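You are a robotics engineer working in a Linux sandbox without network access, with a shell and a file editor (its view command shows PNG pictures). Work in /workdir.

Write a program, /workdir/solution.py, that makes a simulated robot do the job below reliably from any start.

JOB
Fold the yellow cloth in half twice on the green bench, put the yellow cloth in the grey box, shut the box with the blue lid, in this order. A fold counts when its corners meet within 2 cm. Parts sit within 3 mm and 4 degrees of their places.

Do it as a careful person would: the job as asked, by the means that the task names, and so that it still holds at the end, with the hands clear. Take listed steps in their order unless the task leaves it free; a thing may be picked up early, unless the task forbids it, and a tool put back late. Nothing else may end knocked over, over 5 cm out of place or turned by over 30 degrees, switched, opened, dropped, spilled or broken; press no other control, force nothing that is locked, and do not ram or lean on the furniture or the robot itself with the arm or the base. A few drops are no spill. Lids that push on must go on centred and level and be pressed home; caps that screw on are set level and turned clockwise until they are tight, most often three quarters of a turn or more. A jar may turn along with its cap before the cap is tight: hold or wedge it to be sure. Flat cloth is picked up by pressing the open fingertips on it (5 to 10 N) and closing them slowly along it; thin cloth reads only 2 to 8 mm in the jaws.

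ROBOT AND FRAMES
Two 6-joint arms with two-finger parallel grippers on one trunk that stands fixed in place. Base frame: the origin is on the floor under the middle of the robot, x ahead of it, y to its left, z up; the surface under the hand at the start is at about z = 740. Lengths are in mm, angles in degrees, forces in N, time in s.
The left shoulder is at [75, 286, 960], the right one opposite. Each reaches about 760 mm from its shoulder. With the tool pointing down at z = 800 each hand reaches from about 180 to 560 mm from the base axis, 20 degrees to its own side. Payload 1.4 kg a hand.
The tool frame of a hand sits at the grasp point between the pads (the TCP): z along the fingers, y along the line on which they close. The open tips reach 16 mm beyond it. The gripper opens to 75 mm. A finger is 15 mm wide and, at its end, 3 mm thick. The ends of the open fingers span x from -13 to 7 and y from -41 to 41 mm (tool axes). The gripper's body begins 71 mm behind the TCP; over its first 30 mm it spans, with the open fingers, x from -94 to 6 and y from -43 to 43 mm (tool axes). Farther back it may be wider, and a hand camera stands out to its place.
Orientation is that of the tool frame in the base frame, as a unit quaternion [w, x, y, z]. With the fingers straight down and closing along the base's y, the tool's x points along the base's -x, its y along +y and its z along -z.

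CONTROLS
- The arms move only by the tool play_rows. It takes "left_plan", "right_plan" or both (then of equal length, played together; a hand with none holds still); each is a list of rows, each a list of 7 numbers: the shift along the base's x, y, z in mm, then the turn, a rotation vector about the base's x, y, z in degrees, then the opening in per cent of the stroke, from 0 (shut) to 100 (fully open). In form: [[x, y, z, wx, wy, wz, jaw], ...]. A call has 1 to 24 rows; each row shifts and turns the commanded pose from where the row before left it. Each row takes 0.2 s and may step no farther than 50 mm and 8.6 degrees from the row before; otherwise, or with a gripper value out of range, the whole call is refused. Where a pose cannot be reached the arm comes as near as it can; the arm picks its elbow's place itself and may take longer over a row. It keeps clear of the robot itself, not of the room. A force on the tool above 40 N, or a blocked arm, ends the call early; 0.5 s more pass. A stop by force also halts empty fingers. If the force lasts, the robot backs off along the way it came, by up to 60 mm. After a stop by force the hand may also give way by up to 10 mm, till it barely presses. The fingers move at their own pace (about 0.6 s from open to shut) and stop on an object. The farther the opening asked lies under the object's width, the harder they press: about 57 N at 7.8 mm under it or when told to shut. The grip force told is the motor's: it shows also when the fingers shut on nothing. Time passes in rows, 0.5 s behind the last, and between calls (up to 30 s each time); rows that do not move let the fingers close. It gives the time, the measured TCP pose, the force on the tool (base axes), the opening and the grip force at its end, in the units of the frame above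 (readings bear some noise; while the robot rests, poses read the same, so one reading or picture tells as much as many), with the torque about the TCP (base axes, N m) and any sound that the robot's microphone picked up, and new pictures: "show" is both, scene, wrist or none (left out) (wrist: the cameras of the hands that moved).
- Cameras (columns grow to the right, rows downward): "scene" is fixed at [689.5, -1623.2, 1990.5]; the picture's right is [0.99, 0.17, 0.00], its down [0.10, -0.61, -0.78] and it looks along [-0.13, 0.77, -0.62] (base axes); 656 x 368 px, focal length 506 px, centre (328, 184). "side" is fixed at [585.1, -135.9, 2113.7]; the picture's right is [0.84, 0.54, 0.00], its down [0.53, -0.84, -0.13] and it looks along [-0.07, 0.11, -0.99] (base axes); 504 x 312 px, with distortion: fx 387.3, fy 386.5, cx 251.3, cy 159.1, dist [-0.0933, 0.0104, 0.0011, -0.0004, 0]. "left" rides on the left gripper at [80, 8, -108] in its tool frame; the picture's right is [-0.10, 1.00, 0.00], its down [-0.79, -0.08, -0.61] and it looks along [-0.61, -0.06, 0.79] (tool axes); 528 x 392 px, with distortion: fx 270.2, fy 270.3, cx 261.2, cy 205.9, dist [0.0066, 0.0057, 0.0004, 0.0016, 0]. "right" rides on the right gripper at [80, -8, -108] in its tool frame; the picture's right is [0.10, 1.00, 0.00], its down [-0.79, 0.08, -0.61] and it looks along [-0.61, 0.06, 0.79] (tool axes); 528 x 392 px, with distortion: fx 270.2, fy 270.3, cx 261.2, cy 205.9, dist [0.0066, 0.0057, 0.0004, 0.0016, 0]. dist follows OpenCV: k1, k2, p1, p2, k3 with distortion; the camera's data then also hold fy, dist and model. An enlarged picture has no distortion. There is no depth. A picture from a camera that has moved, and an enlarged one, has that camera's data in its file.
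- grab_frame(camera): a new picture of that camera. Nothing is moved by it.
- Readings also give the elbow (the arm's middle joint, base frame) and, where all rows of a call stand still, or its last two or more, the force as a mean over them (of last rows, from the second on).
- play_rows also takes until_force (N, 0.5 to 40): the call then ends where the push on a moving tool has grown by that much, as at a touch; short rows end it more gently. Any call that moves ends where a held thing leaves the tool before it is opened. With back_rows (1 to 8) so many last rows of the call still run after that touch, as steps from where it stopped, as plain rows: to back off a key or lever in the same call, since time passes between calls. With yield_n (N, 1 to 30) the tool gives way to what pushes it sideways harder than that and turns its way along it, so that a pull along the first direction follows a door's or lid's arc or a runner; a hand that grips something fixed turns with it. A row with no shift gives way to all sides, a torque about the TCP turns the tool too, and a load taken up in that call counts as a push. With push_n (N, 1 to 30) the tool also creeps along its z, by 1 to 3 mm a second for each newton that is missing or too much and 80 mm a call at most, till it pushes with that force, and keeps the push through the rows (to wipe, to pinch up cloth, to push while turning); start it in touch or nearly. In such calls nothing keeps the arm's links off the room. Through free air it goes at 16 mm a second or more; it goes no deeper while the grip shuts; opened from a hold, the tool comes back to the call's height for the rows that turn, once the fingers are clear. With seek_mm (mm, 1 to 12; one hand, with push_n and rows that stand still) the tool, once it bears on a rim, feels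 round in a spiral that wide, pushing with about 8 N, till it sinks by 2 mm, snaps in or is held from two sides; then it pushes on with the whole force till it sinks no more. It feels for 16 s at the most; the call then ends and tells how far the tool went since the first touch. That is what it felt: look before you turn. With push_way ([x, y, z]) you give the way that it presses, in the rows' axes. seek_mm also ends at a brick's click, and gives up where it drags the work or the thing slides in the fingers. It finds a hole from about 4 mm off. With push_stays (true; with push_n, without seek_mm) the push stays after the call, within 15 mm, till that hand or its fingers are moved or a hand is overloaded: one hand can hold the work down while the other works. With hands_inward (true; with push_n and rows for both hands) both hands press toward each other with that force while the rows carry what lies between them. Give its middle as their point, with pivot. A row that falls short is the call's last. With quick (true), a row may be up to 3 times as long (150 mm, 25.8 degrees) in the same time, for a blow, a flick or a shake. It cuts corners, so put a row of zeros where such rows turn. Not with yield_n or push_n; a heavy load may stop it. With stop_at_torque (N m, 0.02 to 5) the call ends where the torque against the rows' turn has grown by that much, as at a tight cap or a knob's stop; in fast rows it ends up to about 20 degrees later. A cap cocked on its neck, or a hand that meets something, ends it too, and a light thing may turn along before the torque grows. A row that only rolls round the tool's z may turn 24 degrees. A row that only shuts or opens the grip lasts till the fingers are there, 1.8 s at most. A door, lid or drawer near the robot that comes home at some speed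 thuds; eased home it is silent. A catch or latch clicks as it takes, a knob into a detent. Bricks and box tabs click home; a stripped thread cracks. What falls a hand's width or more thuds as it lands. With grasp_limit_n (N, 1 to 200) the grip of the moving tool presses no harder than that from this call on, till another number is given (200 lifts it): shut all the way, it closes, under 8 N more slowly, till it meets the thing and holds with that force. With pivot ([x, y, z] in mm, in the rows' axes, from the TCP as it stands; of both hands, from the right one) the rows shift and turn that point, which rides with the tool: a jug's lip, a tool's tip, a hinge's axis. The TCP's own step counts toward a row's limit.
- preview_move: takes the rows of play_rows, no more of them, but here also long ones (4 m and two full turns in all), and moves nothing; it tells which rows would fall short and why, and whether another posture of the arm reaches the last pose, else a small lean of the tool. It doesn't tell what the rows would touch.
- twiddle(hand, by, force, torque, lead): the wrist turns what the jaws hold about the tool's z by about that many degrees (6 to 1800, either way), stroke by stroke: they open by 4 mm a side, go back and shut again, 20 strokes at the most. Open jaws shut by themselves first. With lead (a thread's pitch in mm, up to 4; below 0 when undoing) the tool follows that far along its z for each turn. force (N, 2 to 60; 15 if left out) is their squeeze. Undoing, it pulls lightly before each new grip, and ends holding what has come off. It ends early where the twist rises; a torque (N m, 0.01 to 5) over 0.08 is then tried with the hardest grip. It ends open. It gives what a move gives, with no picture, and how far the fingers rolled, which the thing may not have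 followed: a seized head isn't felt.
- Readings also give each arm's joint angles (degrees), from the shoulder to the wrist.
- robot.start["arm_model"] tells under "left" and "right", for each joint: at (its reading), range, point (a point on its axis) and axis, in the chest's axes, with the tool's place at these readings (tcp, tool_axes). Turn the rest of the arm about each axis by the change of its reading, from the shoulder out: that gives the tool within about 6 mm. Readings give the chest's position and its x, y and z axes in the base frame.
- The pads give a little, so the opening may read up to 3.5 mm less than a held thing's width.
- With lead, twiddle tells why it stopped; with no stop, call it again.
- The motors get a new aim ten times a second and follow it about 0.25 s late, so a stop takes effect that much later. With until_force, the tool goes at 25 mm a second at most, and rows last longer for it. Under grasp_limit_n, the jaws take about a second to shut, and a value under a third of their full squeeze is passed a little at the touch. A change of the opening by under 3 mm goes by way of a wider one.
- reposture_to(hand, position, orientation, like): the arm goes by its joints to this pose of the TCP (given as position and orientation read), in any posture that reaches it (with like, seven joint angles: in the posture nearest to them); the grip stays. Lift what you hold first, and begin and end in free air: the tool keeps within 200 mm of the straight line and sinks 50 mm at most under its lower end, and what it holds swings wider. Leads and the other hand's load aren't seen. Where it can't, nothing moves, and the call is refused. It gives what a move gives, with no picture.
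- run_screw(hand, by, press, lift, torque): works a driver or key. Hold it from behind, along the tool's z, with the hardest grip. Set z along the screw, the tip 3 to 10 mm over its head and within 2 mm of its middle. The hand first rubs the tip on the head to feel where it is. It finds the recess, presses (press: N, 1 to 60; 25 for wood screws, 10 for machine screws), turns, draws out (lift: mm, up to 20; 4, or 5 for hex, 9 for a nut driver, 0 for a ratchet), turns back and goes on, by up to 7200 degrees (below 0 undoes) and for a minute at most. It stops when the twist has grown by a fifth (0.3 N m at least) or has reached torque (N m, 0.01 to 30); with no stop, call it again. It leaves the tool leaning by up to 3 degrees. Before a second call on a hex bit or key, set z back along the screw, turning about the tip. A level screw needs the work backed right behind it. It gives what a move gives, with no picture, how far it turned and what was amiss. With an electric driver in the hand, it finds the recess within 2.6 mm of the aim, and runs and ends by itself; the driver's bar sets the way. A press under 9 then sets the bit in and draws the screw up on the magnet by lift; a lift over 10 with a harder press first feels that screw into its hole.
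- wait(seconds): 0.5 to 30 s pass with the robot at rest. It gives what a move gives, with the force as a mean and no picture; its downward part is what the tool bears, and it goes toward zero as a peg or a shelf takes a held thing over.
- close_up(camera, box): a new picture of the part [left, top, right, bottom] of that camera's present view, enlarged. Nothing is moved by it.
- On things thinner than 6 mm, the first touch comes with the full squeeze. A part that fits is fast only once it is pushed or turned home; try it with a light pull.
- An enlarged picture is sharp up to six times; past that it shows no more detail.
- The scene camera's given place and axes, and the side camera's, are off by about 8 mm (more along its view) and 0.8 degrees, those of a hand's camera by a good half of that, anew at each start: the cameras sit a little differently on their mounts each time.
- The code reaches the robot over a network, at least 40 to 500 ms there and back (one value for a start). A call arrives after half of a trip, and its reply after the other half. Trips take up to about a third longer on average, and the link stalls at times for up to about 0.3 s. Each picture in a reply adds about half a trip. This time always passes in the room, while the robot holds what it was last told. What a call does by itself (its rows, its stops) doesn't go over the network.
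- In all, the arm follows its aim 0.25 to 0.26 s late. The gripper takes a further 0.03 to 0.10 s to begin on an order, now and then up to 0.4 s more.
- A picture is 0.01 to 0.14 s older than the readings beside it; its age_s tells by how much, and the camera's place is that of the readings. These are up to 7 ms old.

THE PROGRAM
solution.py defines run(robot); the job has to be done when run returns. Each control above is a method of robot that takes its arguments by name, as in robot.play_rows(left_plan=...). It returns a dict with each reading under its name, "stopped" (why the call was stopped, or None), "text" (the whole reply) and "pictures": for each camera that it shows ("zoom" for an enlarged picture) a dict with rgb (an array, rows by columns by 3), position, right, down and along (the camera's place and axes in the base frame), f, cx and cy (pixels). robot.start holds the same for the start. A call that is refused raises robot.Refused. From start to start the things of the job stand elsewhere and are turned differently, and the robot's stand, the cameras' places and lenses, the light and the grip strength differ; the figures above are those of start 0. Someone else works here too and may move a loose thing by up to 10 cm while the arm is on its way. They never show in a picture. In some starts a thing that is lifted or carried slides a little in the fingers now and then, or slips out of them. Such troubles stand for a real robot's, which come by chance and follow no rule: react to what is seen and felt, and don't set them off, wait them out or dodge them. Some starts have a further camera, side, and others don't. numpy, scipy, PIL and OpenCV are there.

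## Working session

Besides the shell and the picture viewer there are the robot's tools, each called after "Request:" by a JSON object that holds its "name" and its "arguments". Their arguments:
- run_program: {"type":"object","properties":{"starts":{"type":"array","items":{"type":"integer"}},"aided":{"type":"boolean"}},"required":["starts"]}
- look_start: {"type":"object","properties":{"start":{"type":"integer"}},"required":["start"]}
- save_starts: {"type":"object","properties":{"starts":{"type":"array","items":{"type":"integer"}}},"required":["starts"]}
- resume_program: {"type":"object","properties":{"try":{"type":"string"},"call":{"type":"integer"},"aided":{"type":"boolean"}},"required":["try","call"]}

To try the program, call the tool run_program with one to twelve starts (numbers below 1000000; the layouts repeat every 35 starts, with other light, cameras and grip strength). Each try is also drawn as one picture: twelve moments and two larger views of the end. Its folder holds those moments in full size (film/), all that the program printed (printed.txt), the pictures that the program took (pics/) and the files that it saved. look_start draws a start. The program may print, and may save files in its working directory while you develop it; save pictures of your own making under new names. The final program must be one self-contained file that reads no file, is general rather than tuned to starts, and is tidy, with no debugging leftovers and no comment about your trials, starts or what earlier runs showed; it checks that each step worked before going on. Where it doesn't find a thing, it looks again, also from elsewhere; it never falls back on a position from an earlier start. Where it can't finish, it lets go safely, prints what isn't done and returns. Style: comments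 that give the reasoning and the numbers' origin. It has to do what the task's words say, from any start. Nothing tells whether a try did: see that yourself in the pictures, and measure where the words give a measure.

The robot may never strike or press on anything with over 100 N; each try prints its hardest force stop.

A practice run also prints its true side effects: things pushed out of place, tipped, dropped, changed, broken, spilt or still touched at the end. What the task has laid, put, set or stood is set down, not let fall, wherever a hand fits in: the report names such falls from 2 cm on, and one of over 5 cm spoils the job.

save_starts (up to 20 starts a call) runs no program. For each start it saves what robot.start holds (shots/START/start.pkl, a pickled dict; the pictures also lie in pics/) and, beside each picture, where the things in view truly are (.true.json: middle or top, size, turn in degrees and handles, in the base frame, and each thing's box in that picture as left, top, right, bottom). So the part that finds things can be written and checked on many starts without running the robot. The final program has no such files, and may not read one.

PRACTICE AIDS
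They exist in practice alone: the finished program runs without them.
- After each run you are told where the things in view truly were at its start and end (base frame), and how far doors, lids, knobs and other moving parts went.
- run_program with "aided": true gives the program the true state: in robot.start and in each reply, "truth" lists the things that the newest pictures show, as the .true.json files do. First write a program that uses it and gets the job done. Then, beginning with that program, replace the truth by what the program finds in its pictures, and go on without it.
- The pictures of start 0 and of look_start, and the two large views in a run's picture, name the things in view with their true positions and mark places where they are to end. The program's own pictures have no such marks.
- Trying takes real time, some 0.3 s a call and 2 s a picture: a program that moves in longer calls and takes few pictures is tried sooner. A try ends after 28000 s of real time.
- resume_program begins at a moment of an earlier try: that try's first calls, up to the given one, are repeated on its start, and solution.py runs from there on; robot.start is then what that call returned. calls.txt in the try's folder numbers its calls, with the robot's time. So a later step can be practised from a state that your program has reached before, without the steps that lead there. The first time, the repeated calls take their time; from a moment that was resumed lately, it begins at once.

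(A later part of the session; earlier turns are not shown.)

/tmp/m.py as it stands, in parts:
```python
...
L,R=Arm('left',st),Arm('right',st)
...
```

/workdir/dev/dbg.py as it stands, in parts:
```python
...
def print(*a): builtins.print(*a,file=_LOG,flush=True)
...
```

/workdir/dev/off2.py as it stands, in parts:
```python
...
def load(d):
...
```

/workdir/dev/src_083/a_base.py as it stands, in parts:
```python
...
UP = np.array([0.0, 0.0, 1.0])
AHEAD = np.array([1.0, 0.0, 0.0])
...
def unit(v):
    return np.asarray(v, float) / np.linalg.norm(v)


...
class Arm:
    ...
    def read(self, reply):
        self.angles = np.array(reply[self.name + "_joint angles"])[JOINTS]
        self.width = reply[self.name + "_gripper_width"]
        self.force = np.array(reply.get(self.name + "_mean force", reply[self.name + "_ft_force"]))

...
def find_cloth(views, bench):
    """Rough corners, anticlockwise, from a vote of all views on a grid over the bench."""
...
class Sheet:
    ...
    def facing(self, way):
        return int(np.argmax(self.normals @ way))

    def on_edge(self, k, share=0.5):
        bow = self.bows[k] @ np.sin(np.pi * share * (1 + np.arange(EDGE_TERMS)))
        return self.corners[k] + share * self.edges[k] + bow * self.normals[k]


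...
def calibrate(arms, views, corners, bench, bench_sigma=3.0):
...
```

```bash
cd /workdir && cat src/dbg.py; cat dev/l.sh dev/ev.py
```

```text
import pickle, builtins, time
np.set_printoptions(precision=1,suppress=True,linewidth=220,legacy='1.25')
_LOG=open('log.txt','w'); _N=[0]; _T={}
def note(*a): builtins.print(*[round(float(x),2) if isinstance(x,(float,np.floating)) else x for x in a],file=_LOG,flush=True)
def keep(rgb,tag):
    _N[0]+=1; cv2.imwrite(f'z{_N[0]:02d}_{tag}.png',rgb[...,::-1])
def snap(rig,arm,tag):
    v=rig.look(arm); keep(v.rgb,tag+'_'+arm.name[0]); return v
def show(rig,tag,arms=None,goal=None):
    for a in arms or rig.arms:
        g=''
        if goal: G=goal[a]; g=('err',a.tip()-G[0],turn_vector(a.pose()[1]@G[1].T))
        note(tag,a.name[0],rig.reply['time_s'],a.tip(),*g,'F',a.force,'w',a.width)
def zoom(rig,cam,P,mm,tag=''):
    p=rig.start0['pictures'][cam]
    c=View(p).pixels(P)[0]; r=mm*p['f']/np.linalg.norm(np.array(P)-p['position']); h,w=p['rgb'].shape[:2]
    rr=rig.robot.close_up(camera=cam,box=[int(max(0,c[0]-r)),int(max(0,c[1]-r*.7)),int(min(w,c[0]+r)),int(min(h,c[1]+r*.7))])
    keep(rr['pictures']['zoom']['rgb'],tag)
def truth(rig,tag):
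    r=rig.robot.grab_frame(camera='right')
    for t in r.get('truth',[]):
        if t['name'] in('blue lid','grey box'): note('  truth',tag,t['name'],t['centre'],t['yaw'],t['tilt'],t['foot_top_z'])
class Counter:
    def __init__(s,robot): s._r=robot; s.n=0; s.t=0
    def __getattr__(s,k):
        v=getattr(s._r,k)
        if callable(v) and k!='Refused':
            def f(**kw):
                s.n+=1; r=v(**kw); s.t=r.get('time_s',s.t)
                for t in r.get('truth',[]):
                    if 'centre' in t:
                        o=_T.get(t['name'])
                        if o is None or np.linalg.norm(np.array(o)-t['centre'])>(1.5 if t['name']=='grey box' else 8):
                            note('  [moved]',s.n,s.t,t['name'],t['centre'],t.get('yaw','')); _T[t['name']]=t['centre']
                snd=[l for l in r.get('text','').split('\n') if 'sound' in l or 'heard' in l]
                if snd: note('  [sound]',s.n,s.t,snd)
                return r
            return f
        return v
def begin(rig):
    rig.start0=rig.robot.start; rig.robot=Counter(rig.robot); note('cameras',rig.fixed)
def checkpoint(rig,name,**kw):
    rig.hold(rig.arms[:1],[rig.arms[0].jaw])
    st={k:v for k,v in rig.start0.items()}; st['pictures']={c:{k:(v if k!='rgb' else np.zeros_like(v)) for k,v in p.items()} for c,p in st['pictures'].items()}
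    pickle.dump(dict(start=st,arms=[(a.errors,a.command,a.jaw) for a in rig.arms],bench=rig.bench,free=rig.free,places=rig.places,n=rig.robot.n,kw=kw),open(f'{name}_{rig.robot.n}.ck','wb'))
    note('CHECKPOINT',name,'call',rig.robot.n)
def resume(robot):
    import base64,zlib,types
    d=pickle.loads(zlib.decompress(base64.b64decode(CK)))
    rig=Rig(types.SimpleNamespace(start=d['start'])); rig.robot=Counter(robot); rig.robot.n=d['n']; rig.bench=d['bench']; rig.reply=robot.start
    rig.start0=d['start']; rig.free=d['free']; rig.places=d['places']
    for a,(e,c,j) in zip(rig.arms,d['arms']): a.errors,a.command,a.jaw=e,c,j; a.read(robot.start); a.adrift=False
    return rig,d['kw']
def draw(rig,views,sheet,tag,marks=(),size=220):
    c=sheet.middle; g=np.stack(np.meshgrid(np.arange(size,-size,-1.),np.arange(size,-size,-1.),2.0,indexing='ij'),-1)[:,:,0]+c
    for v in views:
        px=v.pixels(g).reshape(2*size,2*size,2).astype(np.float32)
        im=cv2.remap(v.rgb,px[...,0],px[...,1],cv2.INTER_CUBIC)
        P=lambda p:(int(size-(p[1]-c[1])),int(size-(p[0]-c[0])))
        for k in range(4):
            for t in np.linspace(0,1,21): cv2.circle(im,P(sheet.on_edge(k,t)),1,(255,0,0),-1)
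        for m in marks: cv2.circle(im,P(m),3,(0,0,255),-1)
        keep(im,tag+'_'+(v.arm.name[0] if v.arm else 'f'))
def closeup(rig,arm,P,tag,z=3,half=45,step=.2):
    v=View(rig.start0['pictures'][arm.name],arm); c=v.pixels(P)[0]
    r=half*1.5*v.focal/np.linalg.norm(P-v.place)
    box=[int(max(0,c[0]-r)),int(max(0,c[1]-r)),int(min(528,c[0]+r)),int(min(392,c[1]+r))]
    if box[2]-box[0]<20 or box[3]-box[1]<20: return
    pic=rig.robot.close_up(camera=arm.name,box=box)['pictures']['zoom']; w=View(pic,arm)
    ax=np.arange(half,-half,-step); g=np.stack(np.meshgrid(ax,ax,z,indexing='ij'),-1)[:,:,0]+P
    px=w.pixels(g).reshape(len(ax),len(ax),2).astype(np.float32); im=cv2.remap(w.rgb,px[...,0],px[...,1],cv2.INTER_CUBIC)
    n=int(10/step); im=np.clip(im.astype(np.float32)*2.6-1.6*cv2.GaussianBlur(im,(0,0),1.2/step),0,255).astype(np.uint8); im[n//2::n,n//2::n]=(255,0,0); im[n//2+1::n,n//2::n]=(255,0,0); im[n//2::n,n//2+1::n]=(255,0,0); im[n//2+1::n,n//2+1::n]=(255,0,0); keep(im,tag)
def corner_views(rig,sheet,folds,loose):
    if not folds: return
    k=sheet.facing(loose); P=sorted((sheet.corners[k],sheet.corners[(k+1)%4]),key=lambda p:-p[1])
    if folds==1:
        goals={a:viewpoint(a,p,240,-30*a.side,-5,14) for a,p in zip(rig.arms,P)}
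        view_from(rig,goals)
        for a,p in zip(rig.arms,P): closeup(rig,a,p,'Xc1',half=35)
    else:
        a=rig.right
        rig.travel({rig.left:rig.home(rig.left),a:viewpoint(a,sheet.middle+[-10,0,0],320,0,-12,18)},75)
        closeup(rig,a,sheet.middle,'Xpacket',half=110,step=.4)
        side=getattr(rig,'open_side',None)
        if side:
            a=rig.left if side>0 else rig.right; w=rig.way; o=np.cross(UP,w)*side; C=max(sheet.corners,key=lambda p:p@(w+o))
            rig.travel({rig.right:rig.home(rig.right)})
            rig.travel(eased({a:(C-25*w+10*o+45*UP,hand_axes(bearing(w)-80*side,25))}),75)
            v=View(rig.start0['pictures'][a.name],a); c=v.pixels(C)[0]; r=35*v.focal/np.linalg.norm(C-v.place)
            pic=rig.robot.close_up(camera=a.name,box=[int(max(0,c[0]-r)),int(max(0,c[1]-r)),int(min(528,c[0]+r)),int(min(392,c[1]+r))])['pictures']['zoom']
            im=pic['rgb'].copy(); w=View(pic,a)
            for p in w.pixels([C+i*rig.way+j*o+4*UP for i in range(-40,41,10) for j in range(-40,41,10)]): cv2.circle(im,(int(p[0]),int(p[1])),2,(255,0,0),-1)
            keep(im[::-1,::-1],'Xside')
def box_view(rig):
    a=rig.right; B=rig.places['box']
    rig.travel({a:viewpoint(a,B+[-10,0,-30],330,0,-12,18)},75)
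    closeup(rig,a,B+[0,0,-41],'Xbox',half=105,step=.4)
def underside(rig,P):
    pass
def tipzoom(rig,arm,tag,w=70):
    v=View(rig.start0['pictures'][arm.name],arm); c=v.pixels(arm.tip())[0]
    pic=rig.robot.close_up(camera=arm.name,box=[int(c[0]-w*1.1),int(max(0,c[1]-w*1.2)),int(c[0]+w*1.1),int(min(392,c[1]+w*0.7))])['pictures']['zoom']
    keep(pic['rgb'][::-1,::-1],tag+'_'+arm.name[0])
LAYOUTS={0: [379.0, -26.0, 392.0, 344.0], 1: [479.0, -72.0, 436.0, 246.0], 2: [447.0, -26.0, 412.0, 326.0], 3: [392.0, 21.0, 432.0, 356.0], 4: [375.0, 2.0, 519.0, 420.0], 5: [485.0, -31.0, 489.0, 315.0], 6: [558.0, -131.0, 626.0, 242.0], 7: [515.0, -38.0, 479.0, 251.0], 8: [514.0, -42.0, 570.0, 317.0], 9: [396.0, -46.0, 459.0, 301.0], 10: [380.0, -56.0, 454.0, 301.0], 11: [448.0, -67.0, 377.0, 327.0], 12: [458.0, -19.0, 472.0, 371.0], 13: [426.0, -17.0, 504.0, 355.0], 14: [416.0, -40.0, 440.0, 389.0], 15: [434.0, -15.0, 448.0, 346.0], 16: [424.0, -136.0, 404.0, 256.0], 17: [499.0, -89.0, 532.0, 323.0], 18: [547.0, -85.0, 544.0, 221.0], 19: [464.0, -10.0, 498.0, 382.0], 20: [449.0, 33.0, 538.0, 372.0], 21: [493.0, -42.0, 443.0, 329.0], 22: [412.0, -37.0, 371.0, 266.0], 23: [369.0, -37.0, 507.0, 324.0], 24: [454.0, -19.0, 629.0, 313.0], 25: [417.0, -14.0, 407.0, 409.0], 26: [469.0, -140.0, 509.0, 220.0], 27: [583.0, 47.0, 559.0, 362.0], 28: [524.0, 39.0, 567.0, 370.0], 29: [447.0, -70.0, 516.0, 322.0], 30: [489.0, -28.0, 411.0, 296.0], 31: [427.0, -10.0, 512.0, 299.0], 32: [478.0, -69.0, 513.0, 307.0], 33: [400.0, 29.0, 527.0, 418.0], 34: [455.0, -25.0, 583.0, 277.0]}
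def which(robot):
    if 'truth' not in robot.start: return -1
    t={k['name']:k for k in robot.start['truth']}; c=[*t['yellow cloth']['centre'][:2],*t['blue lid']['centre'][:2]]
    return min(LAYOUTS,key=lambda n:np.abs(np.array(LAYOUTS[n])-c).sum())

def rect(rig,arm,C,u,w,half,step,z=3,sharp=True):
    """rectified close-up round C; picture up = u, picture left = w"""
    v=View(rig.start0['pictures'][arm.name],arm); px=v.pixels([C+a*half*u+b*half*w for a in(-1,1) for b in(-1,1)])
    box=np.r_[np.maximum(px.min(0)-2,0),np.minimum(px.max(0)+2,[528,392])].astype(int).tolist(); n=int(2*half/step)
    if box[2]-box[0]<12 or box[3]-box[1]<12: return np.zeros((n,n,3),np.uint8)
    z_=View(rig.robot.close_up(camera=arm.name,box=box)['pictures']['zoom'],arm)
    ax=half-step*np.arange(n); g=C+ax[:,None,None]*u+ax[None,:,None]*w+z*UP
    px=z_.pixels(g).reshape(n,n,2).astype(np.float32); im=cv2.remap(z_.rgb,px[...,0],px[...,1],cv2.INTER_CUBIC)
    im=np.clip(im.astype(np.float32)*2.4-1.4*cv2.GaussianBlur(im,(0,0),5),0,255).astype(np.uint8)
    for a in np.arange(5,2*half,10):
        for b in np.arange(5,2*half,10): i,j=int(a/step),int(b/step); im[i:i+2,j:j+2]=(255,0,0)
    return im
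_E=[]
def ev_add(im):
    _E.append(cv2.resize(im,(int(300*im.shape[1]/im.shape[0]),300),interpolation=cv2.INTER_AREA)); cv2.imwrite('ev.png',np.hstack(_E)[...,::-1])
def ev_strip(rig,s):
    a=rig.left; k=s.facing(heading(135)); n=s.normals[k]; al=np.cross(n,UP); ims=[]
    rig.travel({rig.right:rig.home(rig.right),a:viewpoint(a,s.on_edge(k)+10*n,250,bearing(-n),0,14)},75)
    for C in (s.corners[k]-8*al,s.on_edge(k),s.corners[(k+1)%4]+8*al): ims.append(rect(rig,a,C-5*n,al,n,25,.25,2))
    ev_add(np.vstack(ims))
def ev_packet(rig,s):
    a=rig.right; f=P['final']; X=heading(f); Y=heading(90+f)
    rig.travel({rig.left:rig.home(rig.left),a:viewpoint(a,s.middle+[0,-20,0],330,0,-12,18)},75)
    ev_add(rect(rig,a,s.middle,X,Y,105,.5))
    a=rig.left; C=max(s.corners,key=lambda p:p@(X+Y)); rig.travel({rig.right:rig.home(rig.right)})
    rig.travel(eased({a:(C-25*X+10*Y+45*UP,hand_axes(-100+f,22))}),75)
    ev_add(rect(rig,a,C-12*X-12*Y,X,Y,35,.2))
def ev_box(rig):
    a=rig.right; B=rig.places['box'][0]-41*UP; Y=heading(90)
    rig.travel({a:viewpoint(a,B+[-10,0,10],330,0,-12,18)},75)
    ev_add(rect(rig,a,B,AHEAD,Y,105,.5))
    C=np.array([66 if P['spine']==1 else -66,66,0])
    rig.travel({a:viewpoint(a,B+C,200,0,-22,14)},75)
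    ev_add(rect(rig,a,B+C,AHEAD,Y,35,.2))
def hang(rig,f,drop):
    if not P.get('stages'): return
    a=rig.left; X=heading(f); Y=heading(f+90); C=a.tip()+15*Y-drop*UP
    v=View(rig.start0['pictures'][a.name],a); c=v.pixels(C)[0]; r=45*v.focal/np.linalg.norm(C-v.place)
    pic=rig.robot.close_up(camera=a.name,box=[int(max(0,c[0]-r)),int(max(0,c[1]-r)),int(min(528,c[0]+r)),int(min(392,c[1]+r))])['pictures']['zoom']
    ev_add(pic['rgb'])
def stage(rig,f,d):
    if not P.get('stages'): return
    a=rig.left; X=heading(f); Y=heading(f+90); C=a.tip()*[1,1,0]+UP*rig.bench+d*X
    ev_add(rect(rig,a,C,X,Y,45,.25))
def ez(rig,arm,w=95):
    if not P.get('ez'): return
    v=View(rig.start0['pictures'][arm.name],arm); c=v.pixels(arm.tip())[0]
    pic=rig.robot.close_up(camera=arm.name,box=[int(c[0]-w),int(max(0,c[1]-w*1.3)),int(c[0]+w),int(min(392,c[1]+w*0.7))])['pictures']['zoom']
    ev_add(pic['rgb'])
def ev_packet(rig,s,B=None):
    a=rig.right; f=0 if B is not None else P['final']; X=heading(f); Y=heading(90+f); M=s.middle if B is None else B
    rig.travel({rig.left:rig.home(rig.left),a:viewpoint(a,M+[0,-10,0],330,0,-12,18)},75)
    ev_add(rect(rig,a,M,X,Y,105,.5))
    C=max(s.corners,key=lambda p:p@(X+Y))-10*(X+Y) if B is None else B+68*(X-Y)
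    rig.travel({a:viewpoint(a,C,200,30 if B is None else -30,-15,18)},75)
    ev_add(rect(rig,a,C,X,Y,35,.2,5))
def ev_box(rig): ev_packet(rig,None,rig.places['box'][0]-41*UP)
def cz(rig,arm,C,mm):
    v=View(rig.start0['pictures'][arm.name],arm); c=v.pixels(C)[0]; r=mm*v.focal/np.linalg.norm(C-v.place)
    box=[int(max(0,c[0]-r)),int(max(0,c[1]-r)),int(min(528,c[0]+r)),int(min(392,c[1]+r))]
    if box[2]-box[0]<12 or box[3]-box[1]<12: return ev_add(np.zeros((300,300,3),np.uint8))
    pic=rig.robot.close_up(camera=arm.name,box=box)['pictures']['zoom']; im=pic['rgb']; w=View(pic,arm)
    im=np.clip(im.astype(np.float32)*2.4-1.4*cv2.GaussianBlur(im,(0,0),5),0,255).astype(np.uint8)
    L=int(20*w.focal/np.linalg.norm(C-w.place)); im[-14:-10,10:10+L]=(255,0,0); ev_add(im)
def ev_fin(rig,way):
    if not P.get('fin'): return
    a=rig.left; C=rig.right.tip()+18*heading(way)
    for d,yaw,tilt in((150,way-105,35),(150,way-90,35),(180,way-90,35),(180,way-75,30)):
        g={a:(C-d*heading(yaw)+10*UP,hand_axes(yaw,tilt))}
        if a.reaches(*g[a]) and rig.allows([g]): break
    rig.travel(g,75); cz(rig,a,C,45); rig.travel({a:rig.home(a)})
def ev_spike(rig,C):
    a=rig.left; yaw=-70; rig.travel({rig.right:rig.home(rig.right)})
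    g=eased({a:(C-70*heading(yaw)+35*UP,hand_axes(yaw,38))})
    rig.travel(raised(g,60),75); rig.move([g],80); cz(rig,a,C+10*UP,45); _E[-1]=_E[-1][::-1,::-1]; rig.move([raised(g,80)],80); rig.travel({a:rig.home(a)})
def overhead(rig,M,tag):
    p=rig.start0['pictures']['side']; c=View(p).pixels(M)[0]; r=135*p['f']/np.linalg.norm(M-p['position'])
    v=View(rig.robot.close_up(camera='side',box=[int(c[0]-r),int(c[1]-r),int(c[0]+r),int(c[1]+r)])['pictures']['zoom'])
    ax=110-.5*np.arange(440); g=M+ax[:,None,None]*AHEAD+ax[None,:,None]*heading(90)+8*UP
    px=v.pixels(g).reshape(440,440,2).astype(np.float32); cv2.imwrite(f'o_{tag}.png',cv2.remap(v.rgb,px[...,0],px[...,1],cv2.INTER_CUBIC)[...,::-1])
def relays(rig,site,size,span,path):
    if not P.get('relays'): return path
    import json
    def pic(n,v):
        overhead(rig,(rig.left.tip()+rig.right.tip())/2*[1,1,0]+UP*rig.bench+75*AHEAD,n); note('RELAY',json.dumps([n,v,rig.left.width,rig.right.width]))
    pic(0,{}); base=dict(P); R=np.random.default_rng(int(abs(rig.start0['pictures']['scene']['position'][0])*1000)+P.get('seed',0))
    for n in range(1,P['count']+1):
        for _ in range(6):
            v={k:x[R.integers(len(x))] for k,x in P['relays'].items()}
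            P.update(base); P.update(v); path=strip_path(rig,site,size,span)
            up=[pair(rig,site+[x,0,z],0,span,(24,24),22) for x,z in((-20,70),(30,130),(70,175))]
            if rig.allows([eased(p) for p in up+path]): break
        else: break
        carry(rig,up+[path[0]],100)
        carry(rig,path[1:],P['speed']); pic(n,v)
    return path
D=dict(off=1.5,lean1=10,drag1=30,push=15,down=6,oi=4,si=7,far=12,near=28,opening=38,force=6,pull=0,lean2=45,rehigh=10,extra=4,reopen=54,deep=22,drag=90,skim=30,low=16,diag=-10,off2=0,final=0,slope=10,askew=0,relow=6,reshift=8,entry=-45,out=200,hang=170,cross=62,end=78,wiggle=0,twist=0,slack=0,
       depth=34,gtilt=8,gforce=6,ltilt=22,htilt=18,fwd=14,peel=0.3,glow=8,length=175,trail=40,bdrag=30,deeper=0,reopen2=75,fin=1,steps=(9,),slide=1,lean0=22,slope0=0,mid=34,slope2=0,tiltl=24,tiltr=24,twistl=0,speed=50)
def low_view(rig,a,C,direction,dist=170,high=85,mm=42):
    best=None
    for dd in (0,8,16,24,32):
      d=direction+dd*(1 if direction<-90 else 0)*a.side
      for yaw in d+np.array([0,15,-15,25,-25,32,-32]):
        for tilt in (30,20,38,10,0):
            rot=hand_axes(yaw,tilt); cam=C*[1,1,0]+UP*(rig.bench+high)-dist*heading(d); tip=cam+rot@(TIP-a.mount[0])
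            if tip[2]<rig.bench+32: cam=cam+UP*(rig.bench+32-tip[2]); tip=cam+rot@(TIP-a.mount[0])
            l=(C-cam)@(rot@a.mount[1]); u,v=l[:2]/l[2]
            if l[2]>0 and abs(u)<.72 and -.55<v<.1 and a.reaches(tip,rot,4):
                c=dd*2+cam[2]-rig.bench-high
                if best is None or c<best[0]: best=c,tip,rot
    if best is None: return ev_add(np.zeros((300,450,3),np.uint8))
    g={a:best[1:]}; rig.travel(raised(g,50),75); rig.move([g],90)
    v=View(rig.start0['pictures'][a.name],a); c=v.pixels(C+10*UP)[0]; r=mm*v.focal/((C-v.place)@v.axes[:,2])*1.2
    box=[int(max(0,c[0]-r)),int(max(0,c[1]-r)),int(min(528,c[0]+r)),int(min(392,c[1]+r))]
    w=View(rig.robot.close_up(camera=a.name,box=box)['pictures']['zoom'],a)
    s=unit(C+10*UP-w.place); R=unit(np.cross(s,UP)); U=np.cross(R,s); st=.18
    g_=C+10*UP+(mm-st*np.arange(int(2*mm/st)))[None,:,None]*-R+(27-st*np.arange(300))[:,None,None]*U
    px=w.pixels(g_).reshape(*g_.shape[:2],2).astype(np.float32); im=cv2.remap(w.rgb,px[...,0],px[...,1],cv2.INTER_CUBIC)
    im=np.clip(im.astype(np.float32)*2.6-1.6*cv2.GaussianBlur(im,(0,0),6),0,255).astype(np.uint8)
    for k in range(0,im.shape[1]-2,1):
        if int(k*st/10)!=int((k+1)*st/10): im[-12:,k:k+2]=(255,0,0); im[:6,k:k+2]=(255,0,0)
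    cv2.putText(im,f'{bearing(s):.0f} {np.degrees(np.arcsin(-s[2])):.0f}',(im.shape[1]-90,24),0,.6,(255,255,255),1)
    ev_add(im); rig.move([raised(g,60)],90)
def ev_corner(rig,s):
    a=rig.left; X=heading(P['final']); Y=heading(P['final']+90); C=max(s.corners,key=lambda p:p@(X+Y))-10*(X+Y)
    rig.travel({rig.right:rig.home(rig.right),a:rig.home(a)})
    overhead(rig,s.middle,'e'); im=cv2.imread('o_e.png')[...,::-1]; ev_add(np.clip(im*3.-2.*cv2.GaussianBlur(im,(0,0),3),0,255).astype(np.uint8))
    low_view(rig,a,C,-90+P['final']); rig.travel({a:rig.home(a)})

def ev_strip(rig,s):
    a=rig.left; k=s.facing(heading(135)); n=s.normals[k]; al=np.cross(n,UP); ims=[]
    rig.travel({rig.right:rig.home(rig.right),a:viewpoint(a,s.on_edge(k)+10*n,250,bearing(-n),0,14)},75)
    for C in (s.corners[k]-8*al,s.on_edge(k),s.corners[(k+1)%4]+8*al): ims.append(rect(rig,a,C-5*n,al,n,25,.25,2))
    ev_add(np.hstack([i[:,:140] for i in ims]))

D.update(sa=0,sb=0,sc=0,slope1=0,skim1=15,mid1=30,low1=16,slack1=0,slack1a=0,twist1=0,toe1=0,speed1=50)
def over_tile(rig,M,u,w,half=32,step=.4):
    p=rig.start0['pictures']['side']; c=View(p).pixels(M)[0]; r=80*p['f']/np.linalg.norm(M-p['position'])
    v=View(rig.robot.close_up(camera='side',box=[int(c[0]-r),int(c[1]-r),int(c[0]+r),int(c[1]+r)])['pictures']['zoom'])
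    G=lambda M,h,st:(M+(h-st*np.arange(int(2*h/st)))[:,None,None]*u+(h-st*np.arange(int(2*h/st)))[None,:,None]*w+3*UP)
    g=G(M,55,1.); y=v.at(v.yellow,v.pixels(g)).reshape(g.shape[:2]); pts=g[y]
    if len(pts): M=M+(np.percentile((pts-M)@u,99)-14)*u+(np.percentile((pts-M)@w,99)-14)*w
    g=G(M,half,step); px=v.pixels(g).reshape(*g.shape[:2],2).astype(np.float32); im=cv2.remap(v.rgb,px[...,0],px[...,1],cv2.INTER_CUBIC)
    return np.clip(im*3.5-2.5*cv2.GaussianBlur(im,(0,0),4),0,255).astype(np.uint8)
def strip_pic(rig,site,angle,size,tag):
    w=-heading(angle); al=heading(angle+90); M=site+w*size/4
    a=over_tile(rig,M+al*(size/2-10),al,w); b=over_tile(rig,M-al*(size/2-10),-al,w)
    im=np.vstack([a,b[::-1]]); cv2.putText(im,tag,(2,165),0,.45,(255,255,255),1); _N[0]+=1; cv2.imwrite(f's_{_N[0]:02d}.png',im[...,::-1])
def relays1(rig,site,angle,size,span,path):
    if not P.get('relays1'): return path
    strip_pic(rig,site,angle,size,'base'); base=dict(P)
    for v in P['relays1']:
        P.update(base); P.update(v); path=strip_laying(rig,site,angle,size,span)
        up=[pair(rig,site+x*heading(angle)+z*UP,angle,span,(10,10)) for x,z in((20,70),(-30,130),(-70,185))]
        if not rig.allows([eased(p) for p in up+path]): note('SKIP',v); continue
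        carry(rig,up+[path[0]],100)
        carry(rig,path[1:],P['speed1']); strip_pic(rig,site,angle,size,','.join(f'{k}={x}' for k,x in v.items()))
    return path

D.update(toes=(32,-16),toes2=(0,0),sa=20,sb=10,slope1=-15,open1=36,offs=(0.5,-1),reshift=-1,reopen=54,depth=32,steps=(0,8,7,6),all4=5.1,final=0,push=15)
class Done(BaseException): pass
def setup(rig):
    global P
    robot=rig.robot; begin(rig); V=VAR.get(which(robot),{}); R=np.random.default_rng(int(abs(robot.start['pictures']['scene']['position'][0])*1000)); V={**{k:v[R.integers(len(v))] for k,v in VAR.get('rand',{}).items()},**V}; P={**D,**VAR.get('all',{}),**V}; note('VAR',V)
def stage(rig,n,x):
    if n==1 and P.get('evs'): ev_strip(rig,x)
    if n==2:
        ev_corner(rig,x)
        if P.get('only2'): raise Done
    if n==3:
        grip,way=x; a=rig.right; M=rig.places['cloth']; rig.travel({a:rig.home(a)}); overhead(rig,M,'q'); im=cv2.imread('o_q.png')[...,::-1]; ev_add(np.clip(im*3.-2.*cv2.GaussianBlur(im,(0,0),3),0,255).astype(np.uint8))
        if P.get('spike'): ev_spike(rig,grip+18*heading(way))
        rig.travel(eased({a:(grip+70*UP,hand_axes(way,10))}),65)
    if n==4:
        ev_box(rig)
        if P.get('only4'): raise Done
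def tz(rig, arm, C=None, mm=42):
    C = arm.tip() * [1, 1, 0] + (rig.bench + 8) * UP if C is None else C
    v=View(rig.start0['pictures'][arm.name],arm); c=v.pixels(C)[0]; r=mm*v.focal/((C-v.place)@v.axes[:,2])
    pic=rig.robot.close_up(camera=arm.name,box=[int(max(0,c[0]-r)),int(max(0,c[1]-r*.75)),int(min(528,c[0]+r)),int(min(392,c[1]+r*.75))])['pictures']['zoom']; im=pic['rgb']
    im=np.clip(im.astype(np.float32)*2.6-1.6*cv2.GaussianBlur(im,(0,0),5),0,255).astype(np.uint8); ev_add(im[::-1,::-1])

D.update(i=13,f=4,h=25,slope=0,near=30,twist=0,slack=0)
def relays(rig,site,span,path):
    if not P.get('relays'): return path
    def pic(tag):
        im=over_tile(rig,site+rig.size/4*np.array([1,1,0])-[10,10,0],AHEAD,heading(90),30,.4); cv2.putText(im,tag,(2,145),0,.4,(255,255,255),1); _N[0]+=1; cv2.imwrite(f's_{_N[0]:02d}.png',im[...,::-1])
    pic('first'); base=dict(P)
    for v in P['relays']:
        P.update(base); P.update(v); path=packet_laying(rig,site,span)
        up=[pair(rig,site+[x,0,z],0,span,(24,24),22) for x,z in((-20,70),(30,120),(70,150))]
        if not rig.allows([eased(p) for p in up+path]): note('SKIP',v); _N[0]+=1; cv2.imwrite(f's_{_N[0]:02d}.png',np.zeros((150,150,3),np.uint8)); continue
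        carry(rig,up+[path[0]],100)
        carry(rig,path[1:],50); pic(','.join(f'{k}={x}' for k,x in v.items()))
    return path

D.update(along=0,skew=0,ptoes=(0,0))
def ev_corner(rig,s):
    a=rig.left; X=AHEAD; Y=heading(90); C=max(s.corners,key=lambda p:p@(X+Y))-10*(X+Y)
    rig.travel({rig.right:rig.home(rig.right),a:rig.home(a)})
    overhead(rig,s.middle,'e'); im=cv2.imread('o_e.png')[...,::-1]; ev_add(np.clip(im*3.-2.*cv2.GaussianBlur(im,(0,0),3),0,255).astype(np.uint8))
    im=over_tile(rig,C,X,Y,30,.2)
    for k in range(25,300,50):
        for j in range(25,300,50): im[k:k+3,j:j+3]=(255,0,0)
    ev_add(im)
    low_view(rig,a,C,-90); rig.travel({a:rig.home(a)})

D.update(m=1)
def ev_corner(rig,s):
    m=P['m']; a=rig.arms[m<0]; X=AHEAD; Y=heading(90*m); C=max(s.corners,key=lambda p:p@(X+Y))-10*(X+Y)
    rig.travel({b:rig.home(b) for b in rig.arms})
    overhead(rig,s.middle,'e'); im=cv2.imread('o_e.png')[:,::m,::-1]; ev_add(np.clip(im*3.-2.*cv2.GaussianBlur(im,(0,0),3),0,255).astype(np.uint8))
    im=over_tile(rig,C,X,Y,30,.2)
    for k in range(25,300,50):
        for j in range(25,300,50): im[k:k+3,j:j+3]=(255,0,0)
    ev_add(im)
    if P.get('low',1): low_view(rig,a,C,-90*m,150,95); _E[-1]=_E[-1][:,::m]; rig.travel({a:rig.home(a)})
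D.update(open2=75)
cd /workdir; date; n=$(ls runs | tail -1 | cut -c1-3)
for d in $(ls -dv runs/${n}_*); do echo "${d##*start}: $(grep -E "$1" $d/log.txt | grep -v 'moved. [123] ' | sed -E 's/\.0\b//g; s/array//g; s/stopped in row//; s/the commanded pose is now the measured one//' | cut -c1-${W:-150} | tr '\n' '|')"; done
import sys,glob,cv2,numpy as np,os
runs=sorted(os.listdir('/workdir/runs')); n=sys.argv[1] if len(sys.argv)>1 and sys.argv[1]!='-' else runs[-1][:3]
ds=sorted(glob.glob(f'/workdir/runs/{n}_*'),key=lambda d:int(d.split('start')[-1]))
if len(sys.argv)>2: ds=ds[int(sys.argv[2]):int(sys.argv[3])]
ims=[]
for d in ds:
    if os.path.exists(d+'/ev.png'):
        im=cv2.imread(d+'/ev.png'); im=cv2.resize(im,None,fx=float(os.environ.get("S",.7)),fy=float(os.environ.get("S",.7)),interpolation=cv2.INTER_AREA); cv2.putText(im,d.split('start')[-1],(3,20),0,0.7,(255,255,255),2); ims.append(im[:,:int(os.environ.get("X",1900))])
W=max(i.shape[1] for i in ims); ims=[np.pad(i,((0,3),(0,W+4-i.shape[1]),(0,0))) for i in ims]
c=max(1,1750//W)
while len(ims)%c: ims.append(ims[0]*0)
cv2.imwrite('/workdir/dev/m.png',np.vstack([np.hstack(ims[k:k+c]) for k in range(0,len(ims),c)]))
```

```bash
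cd /workdir && W=110 bash dev/l.sh 'TROUBLE|^extents|VAR|gather|^corner|in box|seat miss|END'; S=.5 python3 dev/ev.py -; ls runs | tail -3; ls runs/$(ls runs | tail -1)
```

```text
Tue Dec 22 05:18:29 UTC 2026
1: VAR {'gd': 34, 'axis': 45}|extents [120, 121] 3.4 3.2|corner 49.21 3.1 3.72 -44.49 38.72|gather 3.7|gather lifted 3.7|
2: VAR {'gd': 34, 'axis': 45}|extents [121, 111] 5.8 3.2|corner 43.22 2.25 1.67 -39.54 35.82|gather 4.6|gather lifted 4.5|
3: VAR {'gd': 34, 'axis': 45}|extents [120, 123] 4 3.3|corner 45.05 12.01 -7.49 -36.32 33.25|gather 2.7|gather lifted 2.7|
4: VAR {'gd': 42, 'axis': 45}|extents [118, 118] 3.9 3.2|corner 45.98 1.29 2.11 -44.72 43.69|gather 6.5|gather lifted 6.5|
8: VAR {'gd': 42, 'axis': 45}|extents [114, 112] 4.2 3.8|corner 42.77 3.53 3.67 -41.48 43.42|gather 6|gather lifted 5.3|
9: VAR {'gd': 42, 'axis': 45}|extents [121, 117] 3.9 3.2|corner 45.93 0.05 2 -55.27 43.25|gather 6.1|gather lifted 6.1|
10: VAR {'gd': 32, 'axis': 35}|extents [118, 129] 3.3 3.4|corner 38.22 2.79 3.72 -64.37 30.85|gather 3|gather lifted 3|
12: VAR {'gd': 32, 'axis': 35}|extents [118, 112] 3.9 3.4|corner 39.5 1.34 0.97 -49.92 28.01|gather 4.4|gather lifted 4.4|
13: VAR {'gd': 32, 'axis': 35}|extents [121, 114] 3.5 2.9|corner 33.37 6.45 1.22 -40.32 22.79|gather 4.2|gather lifted 4.2|
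14: VAR {'gd': 40, 'axis': 35}|extents [115, 115] 4.8 3.3|corner 38.48 2.66 0.96 -54.65 33.13|gather 4.8|gather lifted 4.8|
22: VAR {'gd': 40, 'axis': 35}|extents [119, 115] 3.7 3.1|corner 32.16 4.15 3.33 -52.23 27.8|gather 4.9|gather lifted 4.9|
23: VAR {'gd': 40, 'axis': 35}|extents [116, 111] 4.3 2.8|corner 36.86 3.63 2.12 -56.51 30.13|gather 5.4|gather lifted 5.4|
087_start4
087_start8
087_start9
calls.txt
ev.png
film
film.png
log.txt
o_e.png
o_q.png
pics
printed.txt
solution.py
z01_inspect_l.png
z02_inspect_r.png
z03_inspect_l.png
z04_inspect_r.png
z05_inspect_l.png
z06_inspect_r.png
```

View /workdir/dev/m.png

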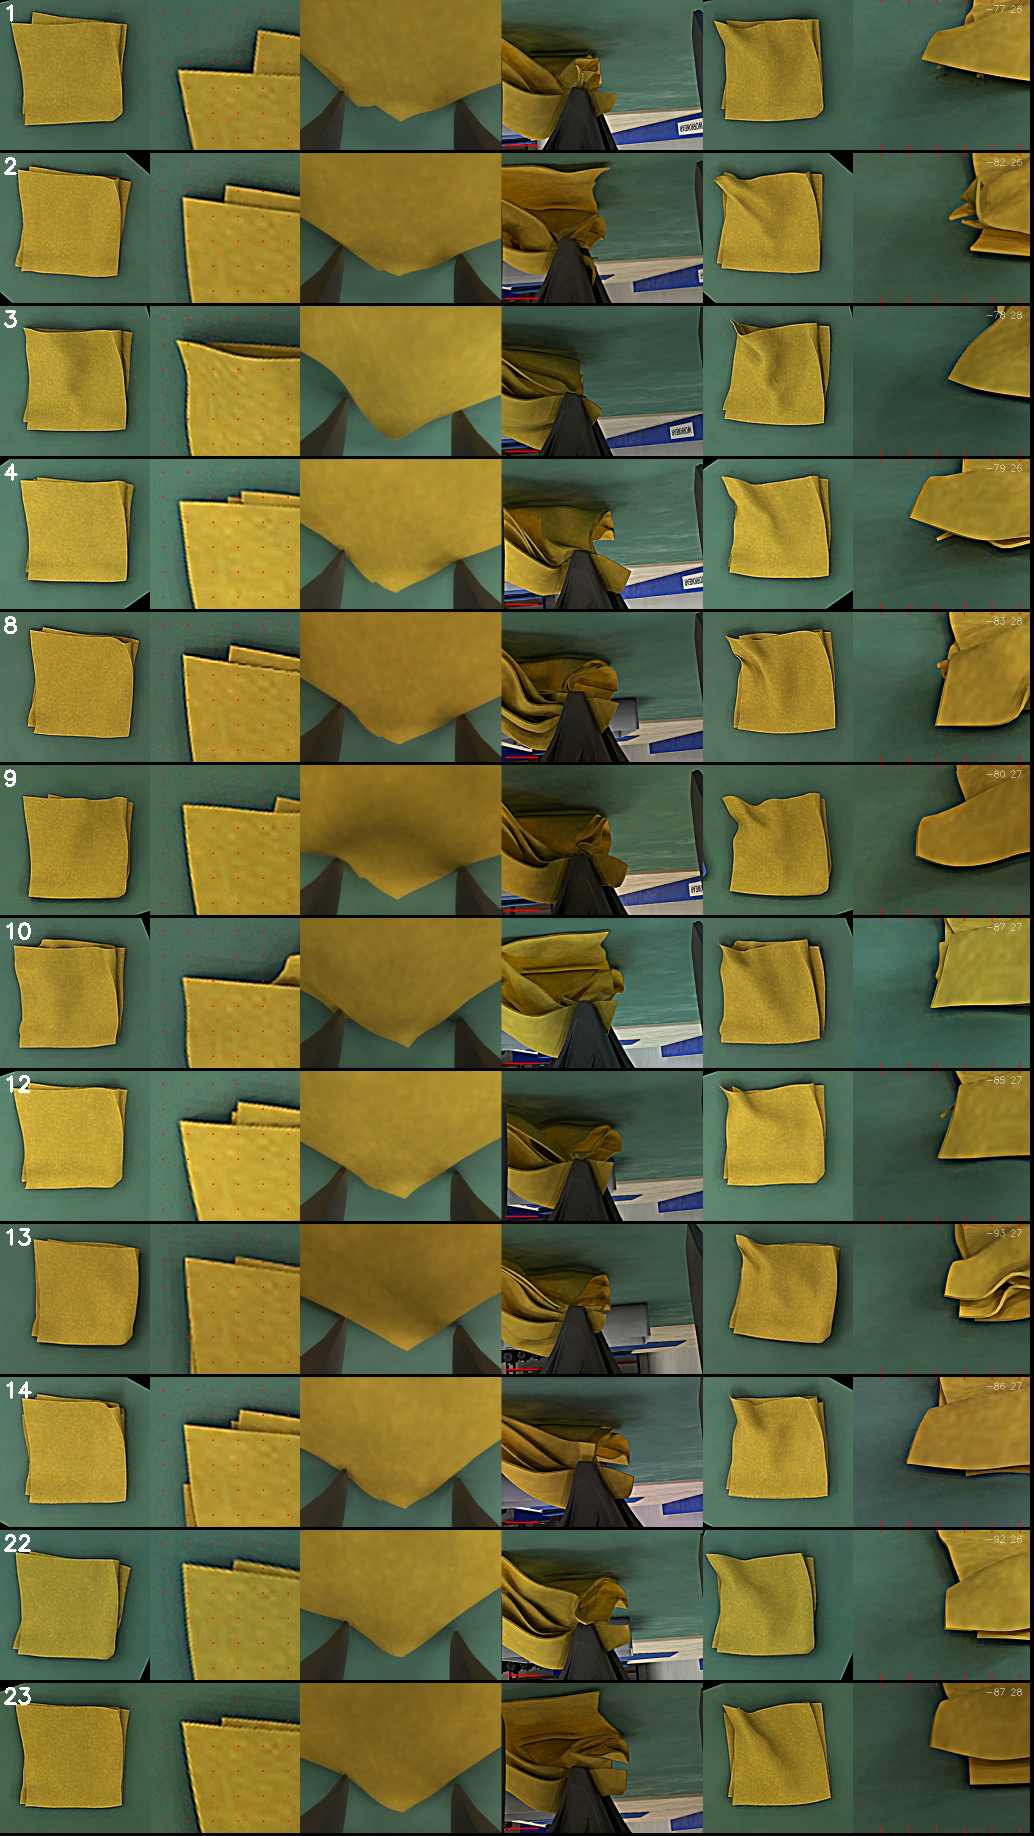

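```bash
cd /workdir && cat dev/t_bow.py | head -50; cat dev/t_sq.py | head -40; ls runs/087_start1/pics | head -40; cat runs/087_start1/log.txt | head -30; cat runs/087_start1/printed.txt
```

```text
exec(open('/workdir/dev/off2.py').read().split("if __name__")[0])
from multiprocessing import Pool
def one(d):
    arms,views,T=load(d); S=views[:10]; sheet,ok=calibrate(arms,S,find_cloth(S,740),740.)
    k0=sheet.facing(AHEAD); out=[]
    for k in range(4):
        k=(k+k0)%4; out.append([sheet.bows[k]@np.sin(np.pi*t*(1+np.arange(5))) for t in(.125,.25,.375,.5,.625,.75,.875)])
    V=views[16:18]
    for v in V: v.place,v.axes=v.arm.camera(v.angles)
    s=trace_sheet(V,sheet.middle[2],10.); k=s.facing(heading(135))
    ang=[wrap(bearing(s.edges[(k+j)%4])-bearing(s.edges[k])-90*j) for j in range(4)]
    b=[[s.bows[(k+j)%4]@np.sin(np.pi*t*(1+np.arange(5))) for t in(.25,.5,.75)] for j in (0,2)]
    return d,np.round(out).astype(int).tolist(),np.round(s.lengths[(k+np.arange(4))%4]),np.round(ang,1),np.round(b).astype(int).tolist()
with Pool(4) as p:
    for r in p.map(one,sorted(glob.glob('runs/080_*'))): print(*r)
exec(open('/workdir/dev/core.py').read())
import pickle,sys
from scipy.optimize import least_squares
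np.set_printoptions(precision=2,suppress=True,linewidth=200)
def sdf(p,half,r):
    q=np.abs(p)-(half-r)[...,None]
    return np.linalg.norm(np.maximum(q,0),axis=-1)+np.minimum(q.max(-1),0)-r
for d in ['runs/004_start1','runs/004_start12']:
    recs=pickle.load(open(d+'/recs.pkl','rb')); st=recs[0]
    T={t['name']:t for t in st['truth']}; C0=np.array(T['yellow cloth']['corners'])
    arms=[Arm(h,st) for h in ['left','right']]; views=[]
    for r in recs:
        for a in arms:
            a.read(r); views.append(View(r['pictures'][a.name],a))
    o=calibrate(arms,views,C0,740,0.1)
    for v in views: v.place,v.axes=v.arm.camera(v.angles)
    for name,mk,x0 in (('blue lid','blue',[102,102,6,748,752]),('grey box','grey',[100,100,8,740,785])):
        t=T[name]; data=[]
        def miss(x,v,rays,off=(0,0)):
            z=np.linspace(x[6],x[7],9); half=np.linspace(x[3],x[4],9)
            dist=(z[None]-v.place[2])/rays[:,2:]
            p=(v.place+rays[:,None]*dist[...,None]-[x[0]+off[0],x[1]+off[1],0])@turn([0,0,x[2]])
            return sdf(p[...,:2],half[None],x[5]).min(1)
        x=np.r_[t['centre'][:2],t['yaw'],x0]
        for v in views:
            rays=v.rays(v.rim(getattr(v,mk)))@v.axes.T; rays=rays[rays[:,2]<-.45]
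            if len(rays)==0: continue
            rays=rays[np.abs(miss(x,v,rays))<7]
            if len(rays)>60: data.append((v,rays))
        f=lambda x:np.concatenate([miss(x,v,r,x[8+2*i:10+2*i]) for i,(v,r) in enumerate(data)]+[x[8:]/1.5])
        s=least_squares(f,np.r_[x,np.zeros(2*len(data))],loss='cauchy',f_scale=.5)
        print(d,name,len(data),t['centre'],t['yaw'],s.x[:8],np.median(np.abs(s.fun)),s.x[8:].reshape(-1,2).std(0))
000_left.json
000_left.png
000_right.json
000_right.png
000_scene.json
000_scene.png
000_side.json
000_side.png
001_scene.json
001_scene.png
002_side.json
002_side.png
008_left.json
008_left.png
009_right.json
009_right.png
012_left.json
012_left.png
013_right.json
013_right.png
017_left.json
017_left.png
018_right.json
018_right.png
021_left.json
021_left.png
022_right.json
022_right.png
026_left.json
026_left.png
027_right.json
027_right.png
031_left.json
031_left.png
032_right.json
032_right.png
038_left.json
038_left.png
039_right.json
039_right.png
cameras ['scene', 'side']
VAR {'gd': 34, 'axis': 45}
  [moved] 1 0 yellow cloth [479.0, -72.0, 741.0] 
  [moved] 1 0 blue lid [436.0, 246.0, 758.0] 1.0
  [moved] 1 0 grey box [450.0, -370.0, 762.0] -90.0
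calibrate 739.15 [0.12, 0.12, 0.13, 0.14, 0.13, 0.12, 0.11, 0.12, 0.11, 0.13] 0.77 11
spot box 0.62 (array([ 448. , -372. ,  784.2]), 0.0)
spot lid 0.68 (array([436. , 240. , 748.2]), 0.0)
strip site 18.51 [400.  -60.  739.2] -45
settled l 41.2 [481.9  64.7 746.4] err [ 0.9 -0.  -0.8] [-0.1  0.   0.1] F [ 6.2 -3.8 -0.9] w 36.0
settled r 41.2 [ 468.  -216.1  747.3] err [ 0.2 -0.5  0.1] [ 0.1 -0.1  0.1] F [-0.6 -1.   0.4] w 36.0
extent [128.0, 129.0, 131.0, 133.0] [2.2, 2.1]
  [moved] 40 52.0 yellow cloth [475.0, -71.0, 817.0] 
carry l 52.0 [479.4  66.5 880.4] err [-1.2 -2.2 -6.5] [-0.1  0.3 -0.3] F [ 0.  -0.8 -0.8] w 2.2
carry r 52.0 [ 468.6 -218.7  882.7] err [ 0.   1.  -4.2] [-0.1  0.3  0.1] F [-0.1  0.8 -1.2] w 2.1
  [moved] 41 56.3 yellow cloth [344.0, 48.0, 821.0] 
carry l 56.3 [438.4 142.2 891.8] err [-3.  -3.  -2.6] [-0.3  1.  -0.7] F [ 1.7 -1.3 -0.7] w 2.2
carry r 56.3 [241.2 -57.4 880.4] err [4.  1.5 1. ] [-7.3  5.3  0.3] F [-0.1 -1.2 -0.9] w 2.1
  [moved] 42 61.8 yellow cloth [404.0, -55.0, 744.0] 
carry l 62.8 [539.1   1.  755.3] err [-3.1 -0.9  0.2] [-11.  -16.2  -0.3] F [ 4.8 -3.7 -0.6] w 2.2
carry r 62.8 [ 345.3 -201.3  757.3] err [7.1 1.  2.1] [-0.1 -1.7  0.2] F [-1.2  0.7 -0.3] w 2.1
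spot box 0.28 (array([ 452. , -372. ,  784.2]), 0.0)
spot lid 0.44 (array([440. , 244. , 748.2]), 0.0)
inspect [[251.0, -116.0], [349.0, -221.0], [568.0, -12.0], [458.0, 103.0]] [143.9 302.  159.3 301.8]
packet site [448.  -30.  739.2] [0. 0. 0.]
settled l 77.0 [352.9  -6.8 765.8] err [ 0.2 -0.3  0.7] [-0.1 -0.  -0.2] F [0.3 0.3 0.5] w 75.0
settled r 77.0 [ 463.  -118.   763.1] err [-1.1 -0.6 -2.1] [-0.1  0.1  0. ] F [-0.4  0.7 -0.3] w 74.8
edge again left 0.44
edge again right 4.78
settled l 81.0 [366.4 -20.9 749.8] err [-0.  -0.7  0.7] [-0.1 -0.1 -0. ] F [-0.9  1.6  0.3] w 75.0
```

```bash
cd /workdir && cat dev/off2.py | head -40; cat > dev/t_shape.py <<'E'
exec(open('/workdir/dev/off2.py').read().split("if __name__")[0])
from multiprocessing import Pool
def one(d):
    arms,views,T=load(d); S=views[:10]; sheet,ok=calibrate(arms,S,find_cloth(S,740),740.)
    k0=sheet.facing(AHEAD); X=unit(sheet.normals[k0]-sheet.normals[k0-2]); Y=np.cross(UP,X)
    pts=[sheet.on_edge((k+k0)%4,t)-sheet.middle for k in range(4) for t in np.arange(8)/8]
    return np.array(pts)@np.c_[X,Y]
np.set_printoptions(precision=1,suppress=True,linewidth=200)
with Pool(4) as p: R=np.array(p.map(one,sorted(glob.glob('runs/087_*'))))
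print(np.c_[R.mean(0),R.std(0)])
E
python3 dev/t_shape.py 2>&1 | tail -40
```

```text
import sys,pickle,json,glob,os,re
src=''.join(open(f'/workdir/src/{f}.py').read() for f in('a_base','b_job','c_cloth','d_lid'))
exec(src)
np.set_printoptions(precision=2,suppress=True,linewidth=220,legacy='1.25')
QUIET=True
def note(*a):
    if not QUIET: print(*a)
def load(d):
    n=int(d.split('start')[-1]); st=pickle.load(open(f'/workdir/shots/{n%35}/start.pkl','rb'))
    arms=[Arm(h,st) for h in('left','right')]; views=[]
    for f in sorted(glob.glob(d+'/pics/*.json')):
        k,cam=os.path.basename(f)[:-5].split('_')[:2]
        if cam not in('left','right') or k=='000': continue
        p=json.load(open(f)); p['rgb']=cv2.imread(f[:-4]+'png')[...,::-1].copy(); a=arms[cam=='right']
        if not hasattr(a,'m0'):
            a.m0=1
        place,axes=camera_pose(p); rot=axes@a.mount[1].T; tcp=place-rot@a.mount[0]
        ang=a.solve(tcp,rot,-5)
        if ang is None: continue
        a.angles=ang; v=View(p,a); v.k=int(k); views.append(v)
    T=json.load(open(glob.glob(f'/workdir/shots/{n%35}/pics/*side*.true.json')[0]))
    return arms,views,T
if __name__=='__main__':
    for d in sys.argv[1:]:
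        arms,views,T=load(d); T=T if isinstance(T,list) else T['things']
        C=np.array([t for t in T if t['name']=='yellow cloth'][0]['corners'])
        S=views[:10]; sheet,ok=calibrate(arms,S,find_cloth(S,740),740.)
        near=[C[np.argmin(np.linalg.norm(C[:,:2]-c[:2],axis=1))] for c in sheet.corners]
        print(d,ok,sheet.middle[2],sheet.lengths,(sheet.corners-near)[:,:2].ravel())
        for a in arms: print('  ',a.name,a.errors)
        for v in views[:16]:
            v.place,v.axes=v.arm.camera(v.angles); c=find_cloth([v],sheet.middle[2]); print('   ',v.k,v.arm.name[0],v.angles,c.mean(0)[:2])
[[ 151.9 -153.6    0.3    0.4]
 [ 151.1 -115.8    0.3    0.3]
 [ 151.3  -78.1    0.3    0.2]
 [ 155.6  -40.3    0.3    0.1]
 [ 159.8   -2.6    0.3    0.1]
 [ 158.    35.2    0.3    0.1]
 [ 154.2   73.     0.3    0.2]
 [ 152.8  110.7    0.3    0.3]
 [ 152.1  148.5    0.4    0.4]
 [ 114.   144.1    0.3    0.4]
 [  75.9  141.6    0.2    0.4]
 [  37.9  143.1    0.1    0.3]
 [  -0.1  146.2    0.     0.3]
 [ -38.1  147.1    0.1    0.3]
 [ -76.2  147.2    0.2    0.3]
 [-114.2  149.7    0.3    0.3]
 [-152.1  153.9    0.4    0.4]
 [-146.9  116.1    0.4    0.3]
 [-141.3   78.2    0.4    0.2]
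 [-140.9   40.4    0.4    0.1]
 [-143.4    2.6    0.4    0.1]
 [-143.1  -35.3    0.3    0.1]
 [-143.9  -73.1    0.3    0.2]
 [-148.3 -110.9    0.3    0.3]
 [-151.9 -148.7    0.3    0.4]
 [-113.9 -147.7    0.2    0.4]
 [ -75.9 -148.8    0.2    0.4]
 [ -38.  -153.     0.1    0.4]
 [  -0.1 -157.     0.     0.4]
 [  37.9 -156.7    0.1    0.4]
 [  75.9 -154.1    0.2    0.4]
 [ 113.9 -153.     0.2    0.4]]
```

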